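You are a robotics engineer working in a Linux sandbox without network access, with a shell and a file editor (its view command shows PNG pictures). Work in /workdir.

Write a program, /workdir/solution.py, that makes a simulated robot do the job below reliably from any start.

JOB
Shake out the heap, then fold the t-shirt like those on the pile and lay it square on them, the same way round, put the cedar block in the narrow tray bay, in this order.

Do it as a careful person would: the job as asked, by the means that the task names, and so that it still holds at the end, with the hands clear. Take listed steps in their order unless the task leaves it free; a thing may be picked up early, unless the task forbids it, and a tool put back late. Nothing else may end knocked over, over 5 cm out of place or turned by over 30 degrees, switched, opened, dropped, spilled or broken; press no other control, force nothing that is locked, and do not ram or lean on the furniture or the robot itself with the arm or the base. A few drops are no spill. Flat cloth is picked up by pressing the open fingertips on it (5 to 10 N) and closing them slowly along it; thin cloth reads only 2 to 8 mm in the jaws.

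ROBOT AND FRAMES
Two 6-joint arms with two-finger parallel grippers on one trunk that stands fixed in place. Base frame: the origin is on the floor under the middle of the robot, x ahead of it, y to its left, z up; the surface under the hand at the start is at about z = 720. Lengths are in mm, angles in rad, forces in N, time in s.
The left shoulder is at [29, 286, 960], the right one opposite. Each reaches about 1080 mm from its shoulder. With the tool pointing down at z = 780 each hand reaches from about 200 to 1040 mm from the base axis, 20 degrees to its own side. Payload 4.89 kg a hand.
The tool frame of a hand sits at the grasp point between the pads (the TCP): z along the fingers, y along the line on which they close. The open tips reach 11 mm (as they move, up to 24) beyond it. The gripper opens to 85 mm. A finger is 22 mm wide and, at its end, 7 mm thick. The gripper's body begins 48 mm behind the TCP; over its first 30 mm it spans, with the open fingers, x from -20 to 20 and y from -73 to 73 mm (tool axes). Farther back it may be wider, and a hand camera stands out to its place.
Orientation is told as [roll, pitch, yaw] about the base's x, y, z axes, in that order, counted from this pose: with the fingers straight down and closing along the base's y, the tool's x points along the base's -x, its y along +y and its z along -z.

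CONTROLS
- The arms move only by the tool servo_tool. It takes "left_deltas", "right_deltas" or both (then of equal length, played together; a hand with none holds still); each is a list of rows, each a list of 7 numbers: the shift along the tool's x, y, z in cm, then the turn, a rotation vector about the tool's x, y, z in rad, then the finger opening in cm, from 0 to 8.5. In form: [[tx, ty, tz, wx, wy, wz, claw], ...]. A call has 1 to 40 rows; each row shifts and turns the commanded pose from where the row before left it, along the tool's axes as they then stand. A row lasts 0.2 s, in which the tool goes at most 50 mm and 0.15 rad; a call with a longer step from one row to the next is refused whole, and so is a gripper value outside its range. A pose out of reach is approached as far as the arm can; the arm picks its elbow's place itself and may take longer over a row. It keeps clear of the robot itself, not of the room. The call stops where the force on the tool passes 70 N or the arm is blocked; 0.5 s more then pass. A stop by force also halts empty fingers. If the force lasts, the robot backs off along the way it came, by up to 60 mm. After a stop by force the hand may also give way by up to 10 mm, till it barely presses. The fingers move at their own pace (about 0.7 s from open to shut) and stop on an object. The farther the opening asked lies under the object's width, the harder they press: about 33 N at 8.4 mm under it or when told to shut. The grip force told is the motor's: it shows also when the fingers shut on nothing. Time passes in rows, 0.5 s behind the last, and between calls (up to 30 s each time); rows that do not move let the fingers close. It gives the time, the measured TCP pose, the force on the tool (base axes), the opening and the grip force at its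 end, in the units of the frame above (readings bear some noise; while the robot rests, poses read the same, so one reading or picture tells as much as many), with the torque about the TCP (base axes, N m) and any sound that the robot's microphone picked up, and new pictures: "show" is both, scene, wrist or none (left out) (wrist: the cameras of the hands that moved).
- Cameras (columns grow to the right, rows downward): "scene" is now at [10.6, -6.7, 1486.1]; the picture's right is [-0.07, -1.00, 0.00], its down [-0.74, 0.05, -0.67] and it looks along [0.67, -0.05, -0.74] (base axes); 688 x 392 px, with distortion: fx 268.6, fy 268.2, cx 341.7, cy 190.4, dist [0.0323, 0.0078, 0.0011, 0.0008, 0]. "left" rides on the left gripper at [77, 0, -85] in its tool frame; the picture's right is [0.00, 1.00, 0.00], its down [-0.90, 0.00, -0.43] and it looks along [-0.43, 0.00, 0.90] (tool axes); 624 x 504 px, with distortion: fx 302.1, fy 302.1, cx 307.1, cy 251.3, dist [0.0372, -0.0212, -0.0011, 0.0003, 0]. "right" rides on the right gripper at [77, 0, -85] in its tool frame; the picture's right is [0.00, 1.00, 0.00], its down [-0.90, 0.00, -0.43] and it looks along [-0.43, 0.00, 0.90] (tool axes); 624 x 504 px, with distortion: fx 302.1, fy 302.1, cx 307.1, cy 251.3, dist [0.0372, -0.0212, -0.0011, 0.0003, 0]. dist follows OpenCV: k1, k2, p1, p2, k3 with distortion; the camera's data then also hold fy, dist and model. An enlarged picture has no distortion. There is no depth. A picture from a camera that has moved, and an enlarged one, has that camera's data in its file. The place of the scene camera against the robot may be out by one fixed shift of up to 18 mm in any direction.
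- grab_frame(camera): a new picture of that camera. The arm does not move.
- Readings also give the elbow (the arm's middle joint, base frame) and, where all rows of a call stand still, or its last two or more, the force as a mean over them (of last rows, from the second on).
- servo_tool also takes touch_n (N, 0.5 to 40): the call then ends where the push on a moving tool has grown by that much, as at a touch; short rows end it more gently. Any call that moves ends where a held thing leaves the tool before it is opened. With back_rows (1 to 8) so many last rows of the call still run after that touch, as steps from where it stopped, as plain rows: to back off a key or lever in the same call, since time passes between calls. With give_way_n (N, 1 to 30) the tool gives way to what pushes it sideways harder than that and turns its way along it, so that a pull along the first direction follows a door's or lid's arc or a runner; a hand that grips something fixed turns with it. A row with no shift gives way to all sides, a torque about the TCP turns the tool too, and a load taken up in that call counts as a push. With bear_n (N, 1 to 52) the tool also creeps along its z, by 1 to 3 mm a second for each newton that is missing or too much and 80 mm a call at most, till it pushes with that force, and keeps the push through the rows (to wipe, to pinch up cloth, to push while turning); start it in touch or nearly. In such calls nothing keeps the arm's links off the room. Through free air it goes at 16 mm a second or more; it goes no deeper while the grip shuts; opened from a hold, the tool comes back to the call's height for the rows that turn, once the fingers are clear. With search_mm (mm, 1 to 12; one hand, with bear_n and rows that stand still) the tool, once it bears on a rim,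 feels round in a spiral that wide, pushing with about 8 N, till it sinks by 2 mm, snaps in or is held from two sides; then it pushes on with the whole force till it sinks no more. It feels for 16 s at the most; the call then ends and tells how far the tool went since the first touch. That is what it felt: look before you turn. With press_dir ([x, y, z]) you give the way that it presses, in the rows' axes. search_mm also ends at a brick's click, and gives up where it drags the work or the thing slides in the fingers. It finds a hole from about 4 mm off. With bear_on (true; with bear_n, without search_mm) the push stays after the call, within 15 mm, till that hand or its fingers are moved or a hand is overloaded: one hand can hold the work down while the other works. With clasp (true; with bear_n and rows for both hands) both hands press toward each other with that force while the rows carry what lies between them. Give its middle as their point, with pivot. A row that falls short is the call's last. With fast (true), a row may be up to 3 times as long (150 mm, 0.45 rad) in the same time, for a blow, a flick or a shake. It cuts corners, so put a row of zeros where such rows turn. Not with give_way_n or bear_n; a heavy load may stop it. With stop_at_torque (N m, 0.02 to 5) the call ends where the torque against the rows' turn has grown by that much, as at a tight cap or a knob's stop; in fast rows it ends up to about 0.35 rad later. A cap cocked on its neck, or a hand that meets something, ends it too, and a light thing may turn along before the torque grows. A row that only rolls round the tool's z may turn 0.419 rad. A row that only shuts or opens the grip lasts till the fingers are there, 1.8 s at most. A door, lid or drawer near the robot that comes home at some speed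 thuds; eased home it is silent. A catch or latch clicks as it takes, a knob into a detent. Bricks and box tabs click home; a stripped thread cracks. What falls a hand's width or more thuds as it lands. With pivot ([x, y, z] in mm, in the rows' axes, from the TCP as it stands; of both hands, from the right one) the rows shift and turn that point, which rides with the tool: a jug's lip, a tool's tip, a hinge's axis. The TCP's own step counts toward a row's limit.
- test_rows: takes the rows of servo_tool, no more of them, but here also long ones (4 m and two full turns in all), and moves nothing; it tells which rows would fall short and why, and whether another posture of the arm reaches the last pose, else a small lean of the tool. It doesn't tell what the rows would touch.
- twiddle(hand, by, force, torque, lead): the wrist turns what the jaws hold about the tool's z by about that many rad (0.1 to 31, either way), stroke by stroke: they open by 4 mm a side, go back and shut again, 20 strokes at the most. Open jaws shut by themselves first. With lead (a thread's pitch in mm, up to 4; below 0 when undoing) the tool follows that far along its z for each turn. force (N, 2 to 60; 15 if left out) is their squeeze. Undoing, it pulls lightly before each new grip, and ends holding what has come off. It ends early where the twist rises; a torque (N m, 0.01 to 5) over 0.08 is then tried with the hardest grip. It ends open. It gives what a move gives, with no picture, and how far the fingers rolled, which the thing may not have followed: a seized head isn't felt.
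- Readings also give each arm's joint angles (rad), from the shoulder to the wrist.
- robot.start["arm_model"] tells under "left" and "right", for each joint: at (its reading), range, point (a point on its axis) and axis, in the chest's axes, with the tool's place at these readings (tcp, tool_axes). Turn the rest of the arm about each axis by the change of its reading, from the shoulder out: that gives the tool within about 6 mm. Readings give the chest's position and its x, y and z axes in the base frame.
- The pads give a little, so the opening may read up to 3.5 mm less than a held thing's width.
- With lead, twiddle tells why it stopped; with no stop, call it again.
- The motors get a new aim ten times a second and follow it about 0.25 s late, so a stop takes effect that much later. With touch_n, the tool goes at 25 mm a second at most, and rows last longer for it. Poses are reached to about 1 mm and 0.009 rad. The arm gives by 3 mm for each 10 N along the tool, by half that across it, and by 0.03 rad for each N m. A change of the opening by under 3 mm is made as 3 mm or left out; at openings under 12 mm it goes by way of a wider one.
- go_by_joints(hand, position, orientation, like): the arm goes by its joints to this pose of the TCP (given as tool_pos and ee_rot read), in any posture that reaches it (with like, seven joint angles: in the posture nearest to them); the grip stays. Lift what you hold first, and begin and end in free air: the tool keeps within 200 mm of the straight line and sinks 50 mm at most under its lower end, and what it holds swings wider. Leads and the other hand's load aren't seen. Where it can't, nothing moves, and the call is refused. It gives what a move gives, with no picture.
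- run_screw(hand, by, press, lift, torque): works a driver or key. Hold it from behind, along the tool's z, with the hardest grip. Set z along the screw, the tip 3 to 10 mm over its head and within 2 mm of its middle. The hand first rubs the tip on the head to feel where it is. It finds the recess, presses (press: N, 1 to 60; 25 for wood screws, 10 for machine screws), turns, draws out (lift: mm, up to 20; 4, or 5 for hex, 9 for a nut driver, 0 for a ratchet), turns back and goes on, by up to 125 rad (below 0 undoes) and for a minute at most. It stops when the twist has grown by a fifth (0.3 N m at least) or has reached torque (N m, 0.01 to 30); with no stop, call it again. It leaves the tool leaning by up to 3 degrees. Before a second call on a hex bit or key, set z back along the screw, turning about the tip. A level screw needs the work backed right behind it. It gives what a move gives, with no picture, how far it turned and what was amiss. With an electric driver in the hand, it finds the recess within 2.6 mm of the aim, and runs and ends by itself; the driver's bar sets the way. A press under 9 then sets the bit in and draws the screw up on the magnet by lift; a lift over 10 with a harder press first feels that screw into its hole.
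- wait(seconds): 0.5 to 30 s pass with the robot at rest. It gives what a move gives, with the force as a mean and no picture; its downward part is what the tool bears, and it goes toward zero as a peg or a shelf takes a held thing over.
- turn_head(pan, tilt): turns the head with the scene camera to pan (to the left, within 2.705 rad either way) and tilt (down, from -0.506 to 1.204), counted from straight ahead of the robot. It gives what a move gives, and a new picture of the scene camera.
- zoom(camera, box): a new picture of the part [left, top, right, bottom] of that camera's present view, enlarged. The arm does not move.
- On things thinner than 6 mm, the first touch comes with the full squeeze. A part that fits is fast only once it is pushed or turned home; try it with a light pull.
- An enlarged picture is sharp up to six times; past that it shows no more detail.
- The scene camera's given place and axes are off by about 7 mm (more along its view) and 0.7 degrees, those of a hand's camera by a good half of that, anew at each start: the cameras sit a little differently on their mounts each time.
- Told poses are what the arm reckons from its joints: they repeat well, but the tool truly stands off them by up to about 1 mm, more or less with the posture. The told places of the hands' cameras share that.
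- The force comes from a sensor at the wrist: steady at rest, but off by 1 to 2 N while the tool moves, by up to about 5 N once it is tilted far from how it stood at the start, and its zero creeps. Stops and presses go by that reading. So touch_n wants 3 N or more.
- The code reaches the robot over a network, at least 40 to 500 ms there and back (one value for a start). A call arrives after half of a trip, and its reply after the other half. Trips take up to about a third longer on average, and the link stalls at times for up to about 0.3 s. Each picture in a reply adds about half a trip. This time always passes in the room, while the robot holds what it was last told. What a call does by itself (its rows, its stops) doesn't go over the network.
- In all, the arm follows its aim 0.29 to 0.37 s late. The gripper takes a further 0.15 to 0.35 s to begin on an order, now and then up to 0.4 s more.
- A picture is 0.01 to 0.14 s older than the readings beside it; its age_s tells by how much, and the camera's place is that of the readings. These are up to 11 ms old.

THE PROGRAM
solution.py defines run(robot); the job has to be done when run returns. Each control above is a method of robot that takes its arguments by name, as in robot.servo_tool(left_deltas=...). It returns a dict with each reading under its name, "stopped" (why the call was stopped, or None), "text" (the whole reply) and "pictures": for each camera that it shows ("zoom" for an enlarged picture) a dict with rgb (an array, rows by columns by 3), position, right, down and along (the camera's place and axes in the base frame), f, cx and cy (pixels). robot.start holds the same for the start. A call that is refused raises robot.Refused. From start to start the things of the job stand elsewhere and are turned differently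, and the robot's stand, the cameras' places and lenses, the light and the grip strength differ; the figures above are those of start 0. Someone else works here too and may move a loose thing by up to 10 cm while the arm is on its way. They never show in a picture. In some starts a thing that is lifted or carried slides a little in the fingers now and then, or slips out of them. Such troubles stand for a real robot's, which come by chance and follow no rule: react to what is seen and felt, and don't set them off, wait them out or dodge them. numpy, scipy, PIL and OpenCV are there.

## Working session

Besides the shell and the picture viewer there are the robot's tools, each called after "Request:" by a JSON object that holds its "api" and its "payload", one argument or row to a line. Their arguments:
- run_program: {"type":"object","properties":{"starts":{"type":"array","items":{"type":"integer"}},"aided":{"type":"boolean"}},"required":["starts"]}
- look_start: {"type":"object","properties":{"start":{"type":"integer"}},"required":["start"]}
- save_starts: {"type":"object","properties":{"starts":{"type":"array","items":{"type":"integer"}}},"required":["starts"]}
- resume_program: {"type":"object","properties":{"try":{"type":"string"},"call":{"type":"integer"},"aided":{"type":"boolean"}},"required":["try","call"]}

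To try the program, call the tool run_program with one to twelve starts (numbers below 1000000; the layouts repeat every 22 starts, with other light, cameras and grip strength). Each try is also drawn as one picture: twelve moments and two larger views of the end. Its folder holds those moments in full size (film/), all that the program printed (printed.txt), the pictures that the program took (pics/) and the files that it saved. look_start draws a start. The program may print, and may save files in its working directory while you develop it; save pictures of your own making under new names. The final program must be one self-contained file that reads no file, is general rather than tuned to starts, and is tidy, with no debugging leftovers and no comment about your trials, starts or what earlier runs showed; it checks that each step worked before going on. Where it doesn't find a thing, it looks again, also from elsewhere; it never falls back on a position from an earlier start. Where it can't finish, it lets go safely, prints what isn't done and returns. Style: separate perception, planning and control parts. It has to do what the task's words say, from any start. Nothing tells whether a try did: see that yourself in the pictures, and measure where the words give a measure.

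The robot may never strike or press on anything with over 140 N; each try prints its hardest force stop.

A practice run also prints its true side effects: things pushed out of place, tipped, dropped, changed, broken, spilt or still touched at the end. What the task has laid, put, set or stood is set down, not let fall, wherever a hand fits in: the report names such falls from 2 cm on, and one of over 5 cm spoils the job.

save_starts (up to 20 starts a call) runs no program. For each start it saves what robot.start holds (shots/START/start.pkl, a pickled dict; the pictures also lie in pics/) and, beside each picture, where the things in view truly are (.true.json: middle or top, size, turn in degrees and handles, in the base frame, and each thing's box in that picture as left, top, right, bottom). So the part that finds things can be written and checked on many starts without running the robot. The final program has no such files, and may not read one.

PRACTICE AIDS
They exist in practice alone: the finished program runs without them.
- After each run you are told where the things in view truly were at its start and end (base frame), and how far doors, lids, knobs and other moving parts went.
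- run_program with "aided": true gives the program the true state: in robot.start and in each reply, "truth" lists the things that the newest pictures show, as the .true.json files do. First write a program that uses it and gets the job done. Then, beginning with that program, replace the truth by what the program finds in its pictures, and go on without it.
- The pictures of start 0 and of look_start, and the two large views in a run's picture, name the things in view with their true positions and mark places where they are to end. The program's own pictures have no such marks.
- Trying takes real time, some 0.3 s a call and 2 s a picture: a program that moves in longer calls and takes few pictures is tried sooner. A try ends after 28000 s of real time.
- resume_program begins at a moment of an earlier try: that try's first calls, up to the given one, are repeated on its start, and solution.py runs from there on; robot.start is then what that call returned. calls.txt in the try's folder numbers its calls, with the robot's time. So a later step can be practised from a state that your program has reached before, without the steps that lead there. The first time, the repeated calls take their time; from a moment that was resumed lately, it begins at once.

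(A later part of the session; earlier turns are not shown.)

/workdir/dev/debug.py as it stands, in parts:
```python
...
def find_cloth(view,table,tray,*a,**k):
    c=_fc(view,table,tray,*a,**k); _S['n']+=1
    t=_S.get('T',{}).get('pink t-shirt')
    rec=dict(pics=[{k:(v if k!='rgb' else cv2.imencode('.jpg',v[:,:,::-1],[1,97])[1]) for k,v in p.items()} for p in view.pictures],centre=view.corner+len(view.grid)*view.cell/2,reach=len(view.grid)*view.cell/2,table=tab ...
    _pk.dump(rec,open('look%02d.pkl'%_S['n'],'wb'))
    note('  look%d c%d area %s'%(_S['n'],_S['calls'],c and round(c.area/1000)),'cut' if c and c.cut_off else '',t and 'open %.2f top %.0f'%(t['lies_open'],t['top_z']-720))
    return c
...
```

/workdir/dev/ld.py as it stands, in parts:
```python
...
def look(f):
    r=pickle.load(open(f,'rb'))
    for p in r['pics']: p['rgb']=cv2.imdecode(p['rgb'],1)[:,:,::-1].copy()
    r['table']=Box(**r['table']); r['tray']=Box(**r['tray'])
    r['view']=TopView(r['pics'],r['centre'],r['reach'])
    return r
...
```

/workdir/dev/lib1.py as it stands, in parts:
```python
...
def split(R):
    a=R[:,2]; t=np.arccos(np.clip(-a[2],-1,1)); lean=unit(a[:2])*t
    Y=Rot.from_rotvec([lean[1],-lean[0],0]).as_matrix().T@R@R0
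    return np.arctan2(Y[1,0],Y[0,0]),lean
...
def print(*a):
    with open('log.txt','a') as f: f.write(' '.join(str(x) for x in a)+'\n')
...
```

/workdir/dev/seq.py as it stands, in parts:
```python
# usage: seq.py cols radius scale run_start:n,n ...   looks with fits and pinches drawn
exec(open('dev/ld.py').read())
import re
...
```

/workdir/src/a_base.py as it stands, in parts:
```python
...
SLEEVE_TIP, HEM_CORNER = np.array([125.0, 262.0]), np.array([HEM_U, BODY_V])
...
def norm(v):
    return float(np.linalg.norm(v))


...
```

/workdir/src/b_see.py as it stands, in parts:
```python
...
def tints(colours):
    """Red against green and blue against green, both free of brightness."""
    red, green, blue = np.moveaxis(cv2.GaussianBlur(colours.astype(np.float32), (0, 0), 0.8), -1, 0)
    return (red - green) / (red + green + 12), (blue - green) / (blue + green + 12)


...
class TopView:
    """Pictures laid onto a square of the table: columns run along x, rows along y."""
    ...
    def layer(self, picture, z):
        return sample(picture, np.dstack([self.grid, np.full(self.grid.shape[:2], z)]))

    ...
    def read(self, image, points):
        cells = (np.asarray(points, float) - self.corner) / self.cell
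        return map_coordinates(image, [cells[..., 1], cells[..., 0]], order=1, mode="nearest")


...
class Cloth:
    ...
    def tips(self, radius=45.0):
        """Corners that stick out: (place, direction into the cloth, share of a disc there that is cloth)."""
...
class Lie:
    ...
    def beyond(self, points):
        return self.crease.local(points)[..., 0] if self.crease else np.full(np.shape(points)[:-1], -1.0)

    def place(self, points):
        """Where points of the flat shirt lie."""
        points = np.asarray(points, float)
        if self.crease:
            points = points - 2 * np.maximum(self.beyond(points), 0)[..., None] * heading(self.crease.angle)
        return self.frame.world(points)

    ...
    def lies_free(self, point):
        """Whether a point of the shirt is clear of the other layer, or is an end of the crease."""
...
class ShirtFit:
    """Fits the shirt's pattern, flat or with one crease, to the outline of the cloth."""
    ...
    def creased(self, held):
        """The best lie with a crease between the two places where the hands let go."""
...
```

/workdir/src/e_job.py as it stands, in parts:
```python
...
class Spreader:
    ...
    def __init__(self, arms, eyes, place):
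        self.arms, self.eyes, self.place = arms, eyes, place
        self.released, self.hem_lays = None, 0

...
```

View /workdir/v/l.png

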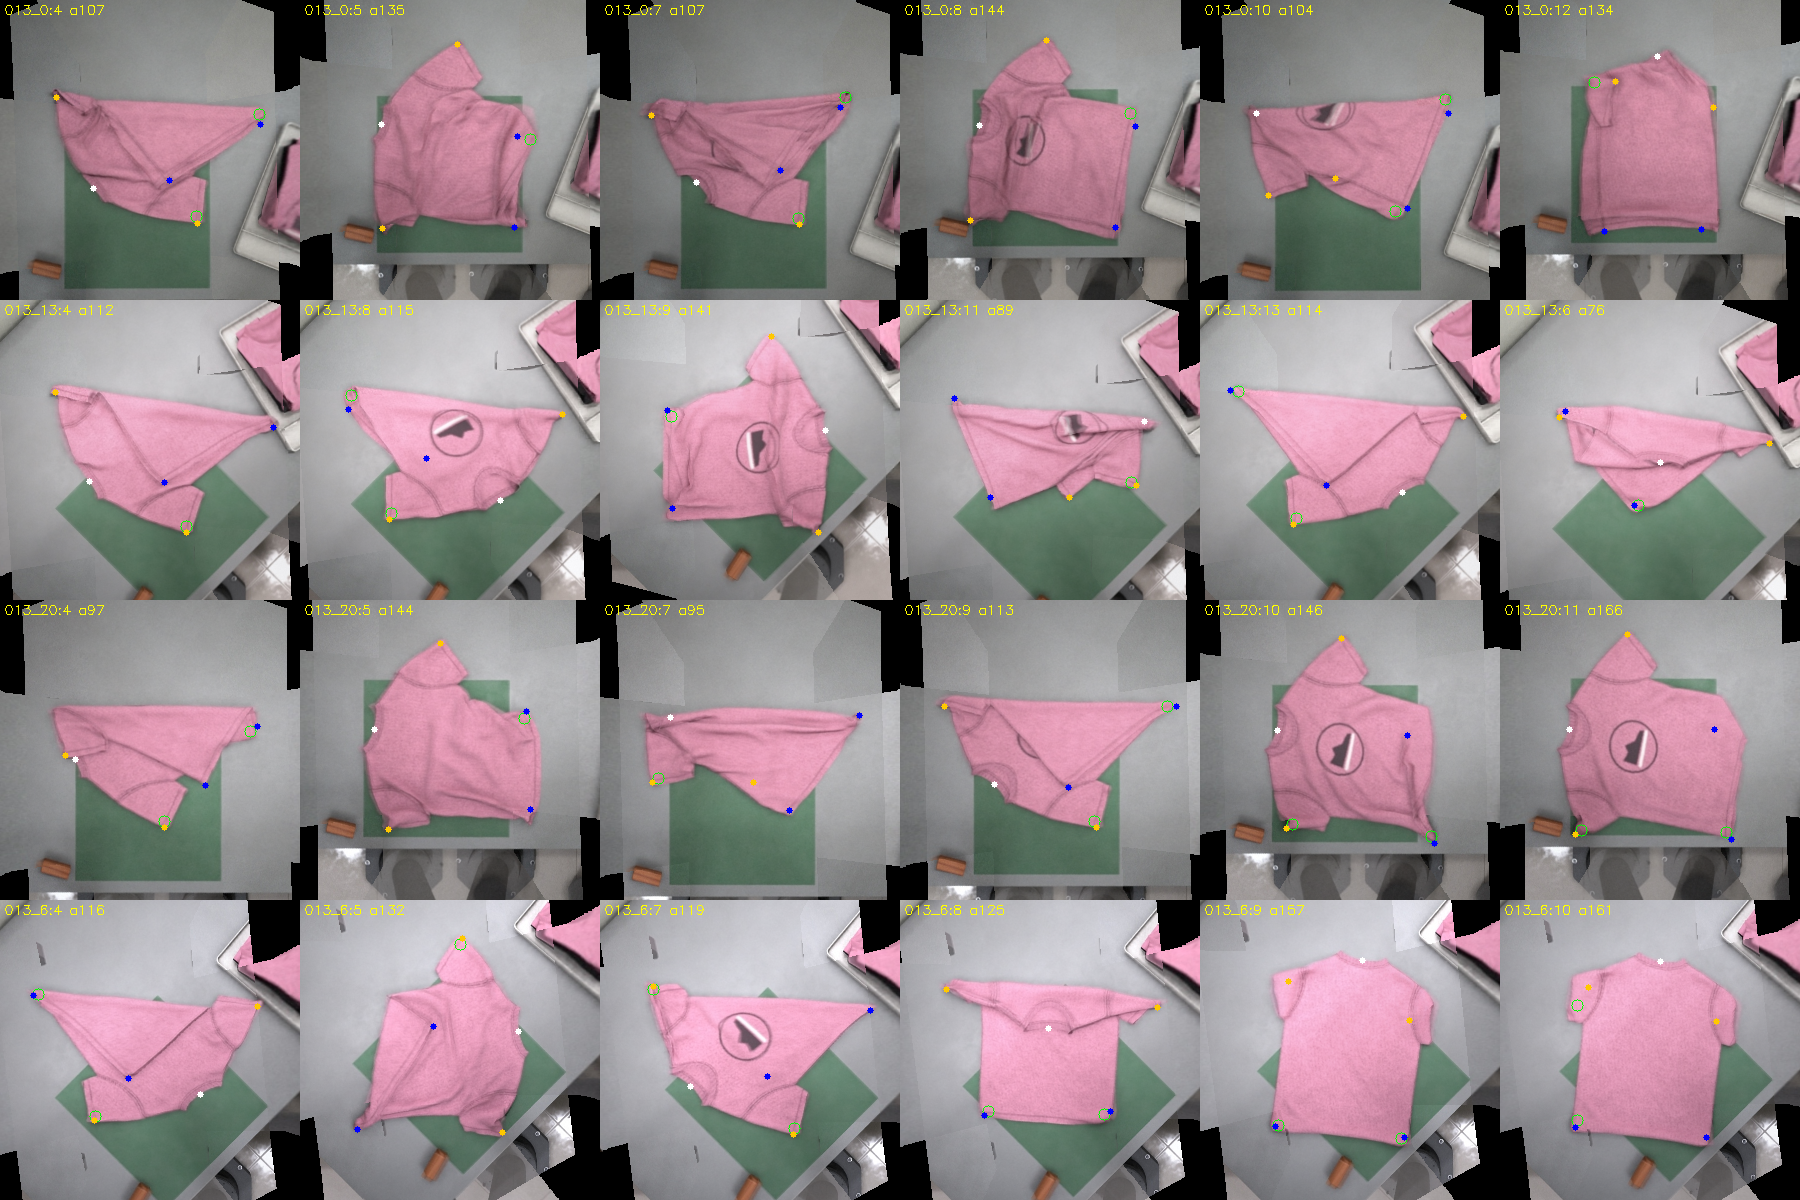

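```bash
cd /workdir; python3 dev/seq.py 6 380 300 013_1:4,5,6,7 013_2:4,5 013_16:5,6,7,8,9 013_2:7 013_18:5,6,7,8,9,10 013_8:4,5,6,7,8 013_0:11; cat > /tmp/t.py <<'E'
exec(open('dev/ld.py').read())
for a in '013_0:4 013_0:7 013_13:4 013_13:8 013_13:13 013_20:4 013_20:9 013_6:4 013_6:7 013_1:4 013_2:4'.split():
    d,k=a.split(':'); r=look(f'runs/{d.replace("_","_start")}/look{int(k):02d}.pkl'); c=find_cloth(r['view'],r['table'],r['tray']); lie=ShirtFit(c).creased(r['released'])
    o=[]
    for nm,p in (('S',SLEEVE_TIP),('S',SLEEVE_TIP*[1,-1]),('H',HEM_CORNER),('H',HEM_CORNER*[1,-1])):
        t=min(c.tips(),key=lambda t:norm(t[0]-lie.place(p))); o.append('%s d%.0f b%.0f %s'%(nm,norm(t[0]-lie.place(p)),lie.beyond(p),'free' if lie.lies_free(p) else 'HID'))
    print(a,'%.2f'%lie.misfit,o)
E
python3 /tmp/t.py
```

```text
013_0:4 0.07 ['S d76 b60 free', 'S d6 b-295 free', 'H d105 b247 HID', 'H d11 b13 free']
013_0:7 0.11 ['S d50 b69 HID', 'S d16 b-302 free', 'H d89 b244 HID', 'H d42 b-1 free']
013_13:4 0.05 ['S d11 b301 free', 'S d47 b-53 HID', 'H d14 b-8 free', 'H d114 b-241 HID']
013_13:8 0.07 ['S d64 b-54 HID', 'S d14 b296 free', 'H d115 b-245 HID', 'H d14 b-14 free']
013_13:13 0.05 ['S d42 b-53 HID', 'S d16 b307 free', 'H d103 b-237 HID', 'H d11 b1 free']
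013_20:4 0.15 ['S d24 b143 free', 'S d8 b-297 free', 'H d35 b251 free', 'H d38 b-40 free']
013_20:9 0.06 ['S d8 b302 free', 'S d50 b-55 HID', 'H d15 b-5 free', 'H d109 b-241 HID']
013_6:4 0.08 ['S d11 b-303 free', 'S d77 b54 HID', 'H d8 b4 free', 'H d109 b240 HID']
013_6:7 0.07 ['S d52 b35 free', 'S d17 b-315 free', 'H d113 b227 HID', 'H d10 b-4 free']
013_1:4 0.18 ['S d5 b262 HID', 'S d2 b-145 free', 'H d8 b-19 free', 'H d34 b-288 free']
013_2:4 0.06 ['S d58 b-42 free', 'S d16 b310 free', 'H d111 b-232 HID', 'H d10 b1 free']
```

View /workdir/v/l.png

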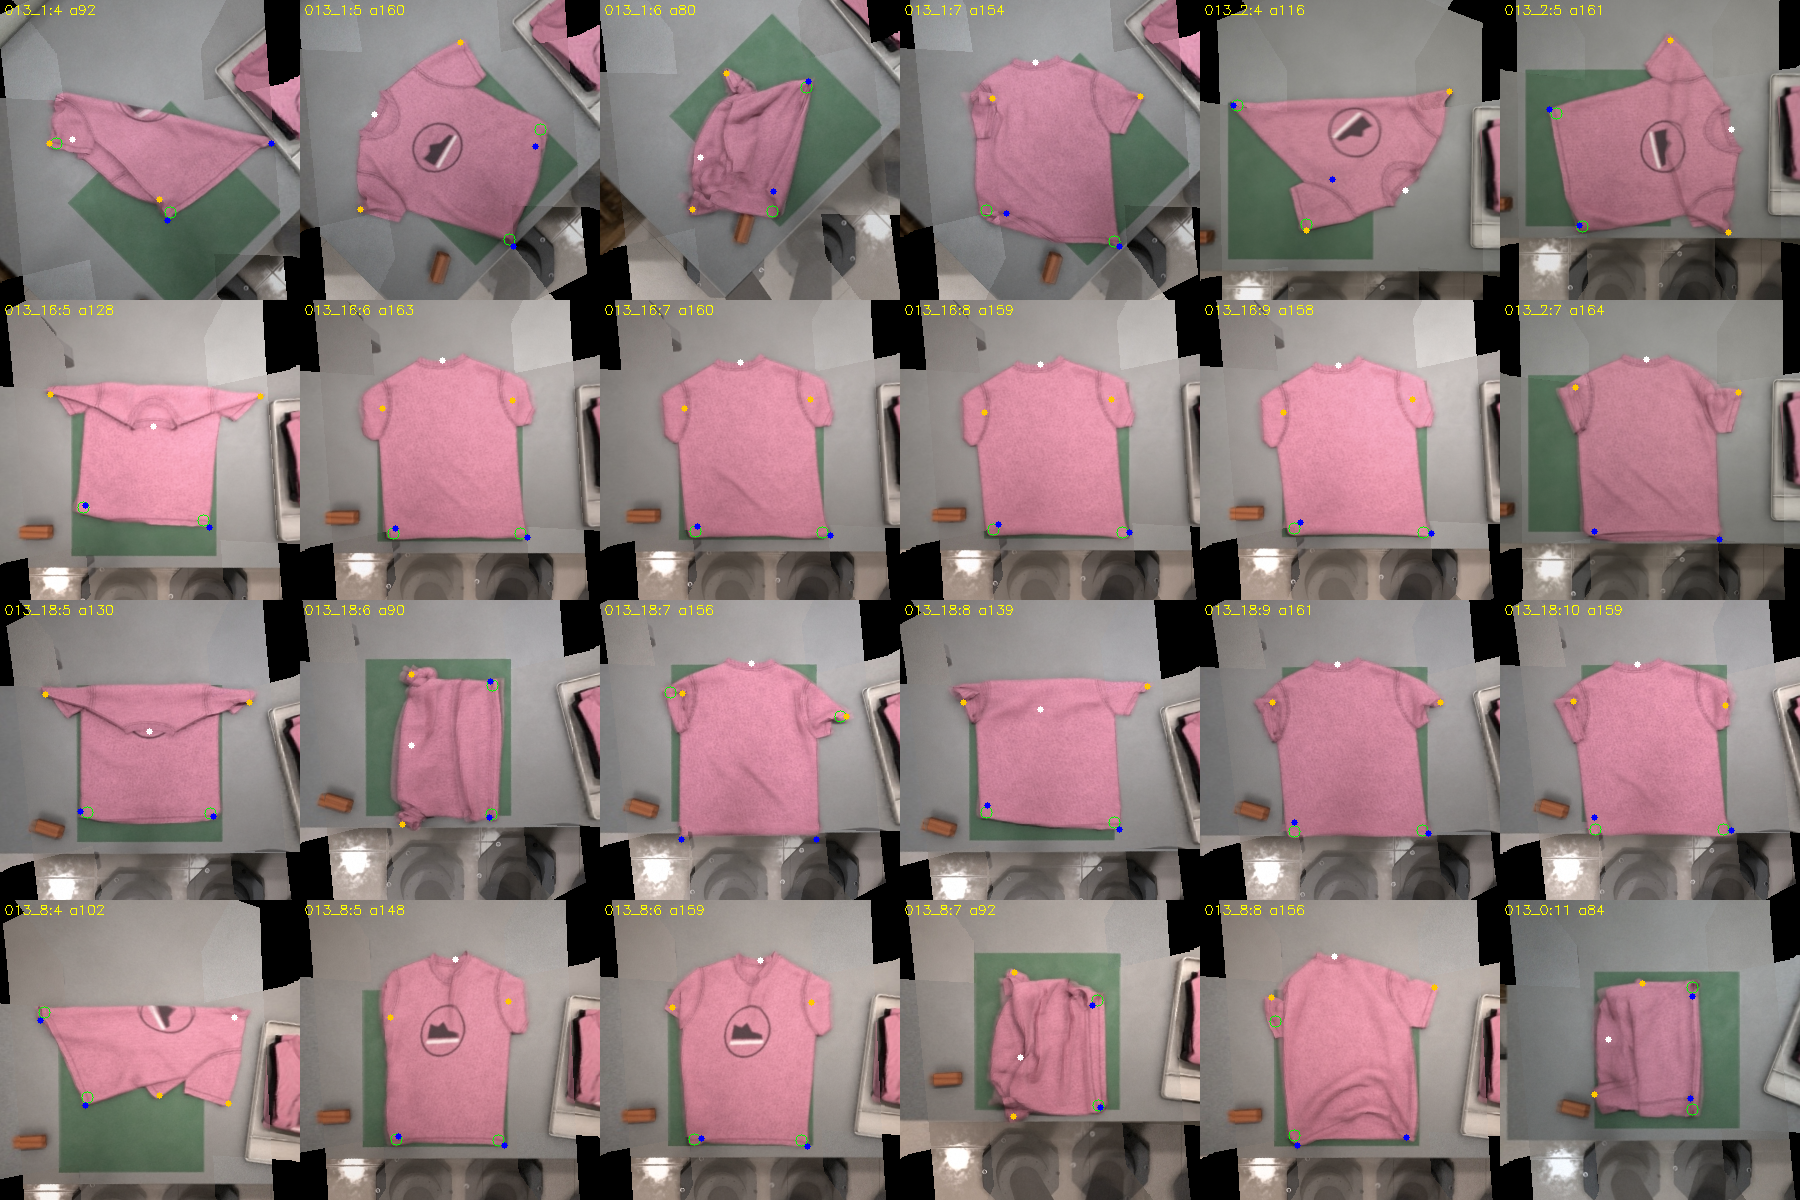

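```bash
cd /workdir; m(){ awk -v a=$2 -v b=$3 '$1>=a && $1<=b' runs/013_start$1/moves.txt | cut -c1-230; }; echo S1; grep -n -B6 -A3 'fell short' runs/013_start1/log.txt | cut -c1-150 | head -30; grep -n -i 'short\|reach' runs/013_start1/moves.txt | cut -c1-330; echo S5; tail -7 runs/013_start5/log.txt | cut -c1-160; m 5 92 99;  echo S4; m 4 118 127; echo S8; tail -7 runs/013_start8/log.txt | cut -c1-200; m 8 133 138
```

```text
S1
44-> take_pair c90 t210 r1669
45-  pinch {'l': (4.5, [570.0, 307.0], 0.0), 'r': (3.5, [493.0, -16.0], 0.0)}
46-> lay_by_hem c93 t218 r1701
47-  span 357
48-  print toward False
49-> change_hands c99 t227 r1790
50:spreading goes on after: a hand fell short of its pose
51-> put_down c100 t231 r1827
52-  look8 c109 area 54  open 0.31 top 78
53-  flat 5.611 [562. -79.] 45 print False
54-> take_tip c109 t249 r1968
55-  pinch {'l': (5.9, [742.0, 279.0], 0.0)}
56-> trail c118 t265 r2090
57:spreading goes on after: a hand fell short of its pose
58-> put_down c119 t268 r2140
59-  look9 c128 area 53  open 0.31 top 75
60-  flat 5.741 [915. 260.] 230 print False
74:100 t231.4 n26 L[830, 184, 1201] F[-1.7, 0.3, 0.4] o3.1 g27 R[482, 251, 1200] F[2.0, -1.8, -0.8] o3.1 g27 left hand out of reach, approached as far as the arm can: row 14 (row 14: the arm would meet the other arm; short by 4.0 mm and 0.052 rad)
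76:102 t233.9 n2 R[482, 251, 1201] F[0.2, -1.3, -0.6] o25.9 g0 right hand out of reach, approached as far as the arm can: row 1 (row 1: the arm would meet the other arm; short by 35.0 mm and 0.052 rad)
S5
   strip [677.  70.] a4 483x204 fill 0.94
> fold_across c93 t193 r1472
  pinch {'l': (1.3, [444.0, 132.0], 0.0), 'r': (3.2, [454.0, -24.0], 0.0)}
> put_down c98 t207 r1614
> return_tray c102 t212 r1660
not done: what was held slipped out of the fingers
end c102 t212 r1660
94 t197.4 n10 L[444, 131, 812] F[0.6, -0.4, 0.5] o36.5 g0 R[454, -25, 813] F[0.8, 1.2, 1.1] o36.5 g0 
95 t199.2 n5 L[445, 131, 747] F[1.3, 1.6, 11.1] o37.1 g2 R[456, -23, 746] F[1.0, 0.4, 9.7] o36.8 g2 
96 t200.9 n1 L[447, 131, 749] F[4.4, -0.2, 17.7] o1.3 g36 R[457, -22, 747] F[3.7, 1.1, 15.6] o3.2 g37 
97 t202.3 n3 L[414, 129, 762] F[0.0, -0.5, 0.4] o1.3 g37 R[425, -26, 761] F[1.0, 0.7, 0.1] o2.9 g36 
98 t206.9 n18 L[847, 162, 761] F[-0.3, -0.3, -0.1] o0.8 g37 R[853, 1, 764] F[0.3, 0.2, 1.4] o2.9 g38 
99 t208.3 n1 L[847, 162, 761] F[0.3, -0.3, 0.2] o25.9 g0 
S4
118 t242.3 n5 L[644, 199, 748] F[2.5, 1.5, 13.8] o42.5 g4 R[646, 44, 748] F[1.7, -1.2, 12.3] o42.2 g3 
119 t243.2 n1 L[645, 199, 748] F[3.3, 0.6, 15.3] o42.8 g4 R[646, 44, 748] F[2.3, -1.2, 13.5] o42.5 g2 
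120 t244.7 n1 L[645, 199, 746] F[3.6, 0.2, 13.1] o43.9 g5 R[646, 44, 747] F[3.6, -1.3, 15.4] o43.2 g4 
121 t246.3 n1 L[644, 199, 743] F[0.7, 0.6, 12.6] o44.5 g4 R[645, 44, 743] F[1.6, -1.3, 11.5] o43.5 g3 
122 t247.2 n1 L[644, 199, 743] F[-0.2, -1.1, 16.0] o44.5 g5 R[645, 44, 743] F[0.7, -1.8, 14.9] o43.5 g4 
123 t248.0 n1 L[644, 199, 743] F[1.1, -0.6, 20.5] o44.5 g5 R[645, 44, 743] F[-0.3, -2.4, 17.1] o43.9 g4 
124 t249.5 n1 L[640, 199, 744] F[-9.8, 1.7, 27.1] o37.7 g12 R[642, 44, 744] F[-4.2, -1.0, 21.0] o32.6 g11 
126 t252.8 n24 L[683, 202, 853] F[0.0, -0.4, -0.6] o6.5 g10 R[686, 42, 853] F[-0.1, -0.3, 0.4] o0.0 g16 stopped in row 5 (right hand): the held thing left the tool; the commanded pose is now the
127 t254.2 n1 R[686, 42, 853] F[0.0, -0.4, 0.2] o25.8 g0 
S8
  tray [ 729. -331.] a-8 350x245 pile [ 751. -330.] a-7 234x209 [754.0, -332.0, 755.0]
  trip ['[ 729. -331.] a-8 350x245', '[ 670. -226.] a177 350x245', '[ 640. -195.] a193 350x245'] -1.57
> slide_tray c137 t283 r1849
> put_down c138 t294 r1860
> return_tray c142 t300 r1867
not done: a hand fell short of its pose
end c142 t300 r1867
133 t279.6 n8 L[741, 234, 1159] F[-0.4, 0.4, -1.2] o85.1 g0 R[765, -15, 1160] F[0.2, 0.0, -0.1] o85.1 g0 
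136 t283.2 n12 R[741, -332, 1075] F[0.2, -0.3, 0.7] o85.1 g0 
138 t294.0 n33 L[560, 286, 1087] F[-0.3, 1.3, -1.7] o85.1 g0 R[622, -313, 922] F[0.7, 0.0, 0.5] o28.3 g0 right hand out of reach, approached as far as the arm can: row 22 (row 22: joint 6 at its end (1 is at the shoulder); short b
```

```bash
cd /workdir; python3 dev/seq.py 6 400 300 013_3:1,2,3,4,5,6,7,8,9,10,11,12 013_5:6,7,8 013_4:6,8,9
```

```text
(no output)
```

View /workdir/v/l.png

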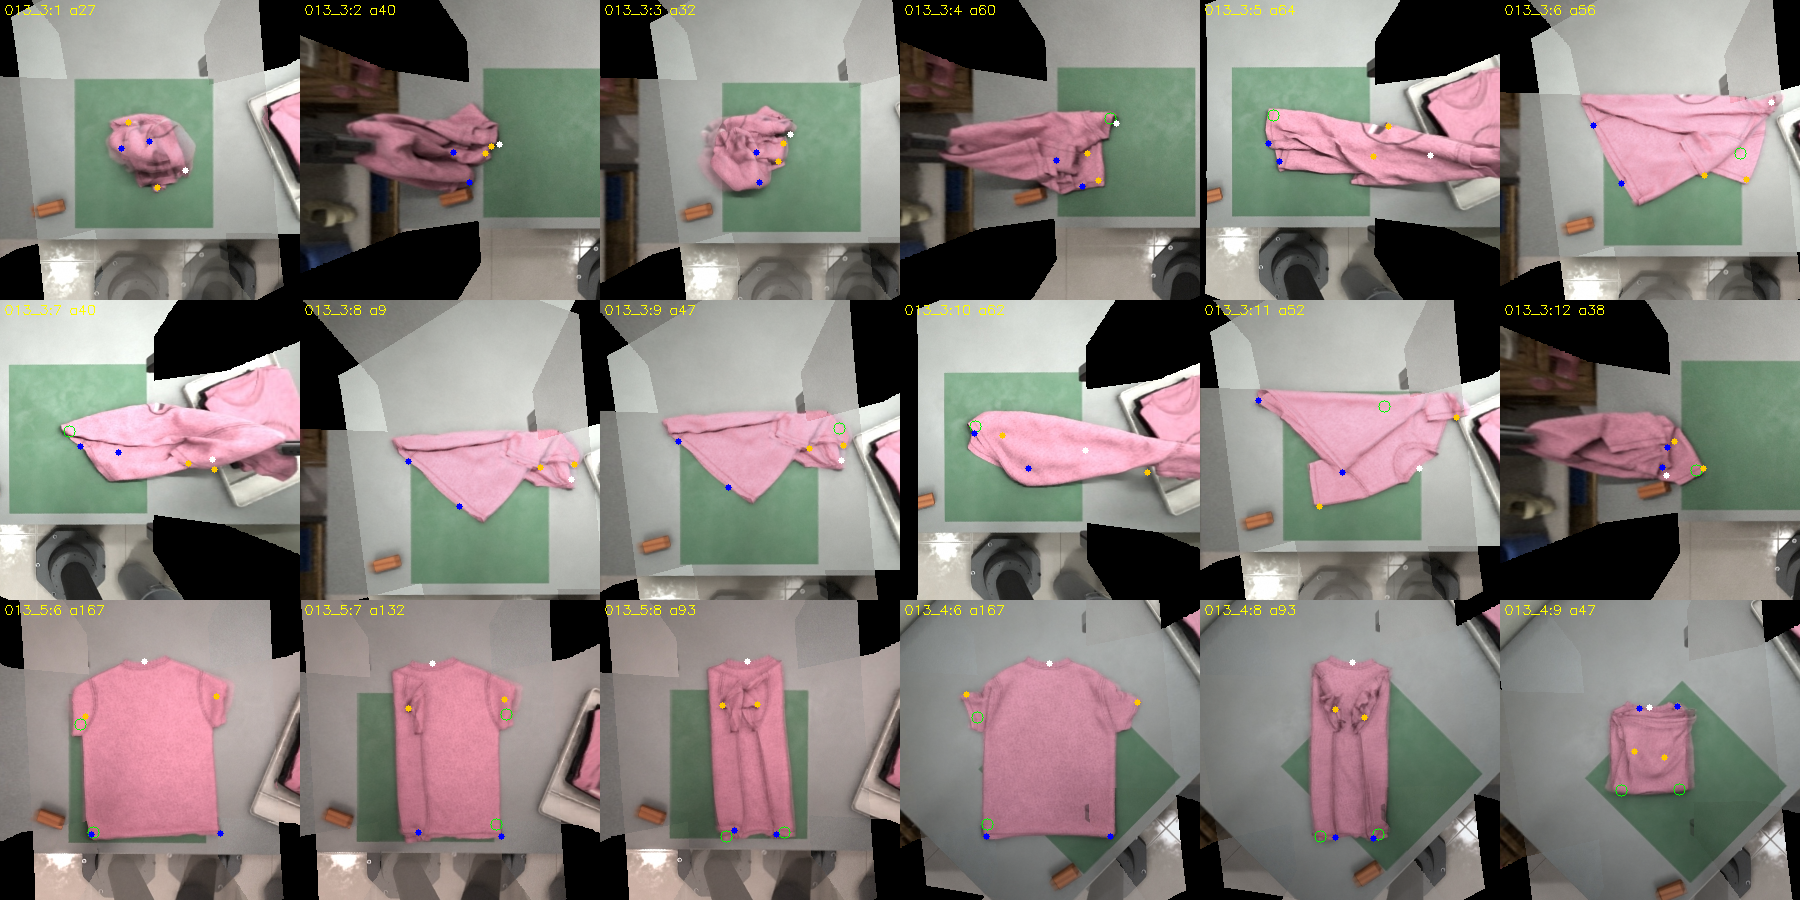

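```bash
cd /workdir; python3 dev/seq.py 5 290 360 013_2:8,9,10,11 013_4:9 013_6:10,11,12,13 013_4:8 013_8:8,9,10,11 013_5:8; awk '$1>=116 && $1<=120' runs/013_start1/moves.txt | cut -c1-250; python3 - <<'E'
exec(open('dev/ld.py').read())
for a in '013_3:8 013_3:11 013_3:7 013_6:9 013_0:4 013_5:6'.split():
    d,k=a.split(':'); r=look(f'runs/{d.replace("_","_start")}/look{int(k):02d}.pkl')
    t=r['truth']; c=np.array(t['centre'][:2])
    for p in r['pics']:
        v=TopView([p],c,25); col,_=v.layer(p,728); R,B=tints(col)
        v2=TopView([p],c+(260,0),25); col2,_=v2.layer(p,720); R2,B2=tints(col2)
        print(a,p['hand'],np.median(col.reshape(-1,3),0),np.percentile(R,[5,50]).round(3),np.percentile(B,[5,50]).round(3),'table',np.median(col2.reshape(-1,3),0),np.percentile(R2,[50,98]).round(3),np.percentile(B2,[50,98]).round(3))
E
```

```text
116 t261.9 n1 L[744, 280, 747] F[-1.2, 2.8, 20.4] o38.1 g5 
117 t262.9 n1 L[744, 280, 746] F[-2.5, 2.9, 25.2] o38.5 g6 
118 t264.6 n1 L[746, 280, 748] F[-1.0, 3.8, 31.2] o5.9 g22 
119 t268.5 n15 L[685, -35, 1261] F[-0.4, -0.5, -0.9] o5.2 g20 R[471, -310, 1049] F[0.4, -0.7, -0.9] o84.7 g0 
120 t270.2 n1 R[471, -310, 1049] F[0.2, -0.7, -0.7] o25.5 g0 
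013_3:8 left [254. 214. 240.] [0.049 0.082] [0.045 0.055] table [231. 237. 230.] [-0.011 -0.01 ] [-0.013 -0.012]
013_3:8 right [231. 155. 175.] [0.186 0.192] [0.056 0.059] table [170. 169. 165.] [0.003 0.003] [-0.013 -0.012]
013_3:11 left [253. 214. 240.] [0.07 0.08] [0.053 0.055] table [226. 231. 225.] [-0.011 -0.011] [-0.013 -0.01 ]
013_3:11 right [229. 153. 173.] [0.187 0.191] [0.057 0.059] table [167. 166. 161.] [0.003 0.003] [-0.014 -0.012]
013_3:7 left [250. 176. 198.] [0.123 0.17 ] [0.056 0.06 ] table [90. 91. 87.] [-0.005  0.011] [-0.019 -0.008]
013_6:9 left [228. 154. 184.] [0.185 0.189] [0.083 0.085] table [194. 193. 199.] [0.002 0.079] [0.015 0.043]
013_6:9 right [253. 178. 212.] [0.157 0.17 ] [0.082 0.085] table [224. 223. 232.] [0.    0.034] [0.018 0.031]
013_0:4 left [206. 141. 165.] [0.176 0.18 ] [0.068 0.075] table [136. 140. 141.] [-0.014 -0.005] [0.003 0.008]
013_0:4 right [215. 144. 164.] [0.188 0.192] [0.06  0.062] table [144. 144. 141.] [-0.     0.002] [-0.007 -0.007]
013_5:6 left [247. 154. 173.] [0.219 0.225] [0.054 0.056] table [186. 172. 168.] [0.038 0.04 ] [-0.01  -0.008]
013_5:6 right [234. 150. 172.] [0.206 0.212] [0.061 0.068] table [167. 160. 158.] [0.019 0.026] [-0.007  0.001]
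```

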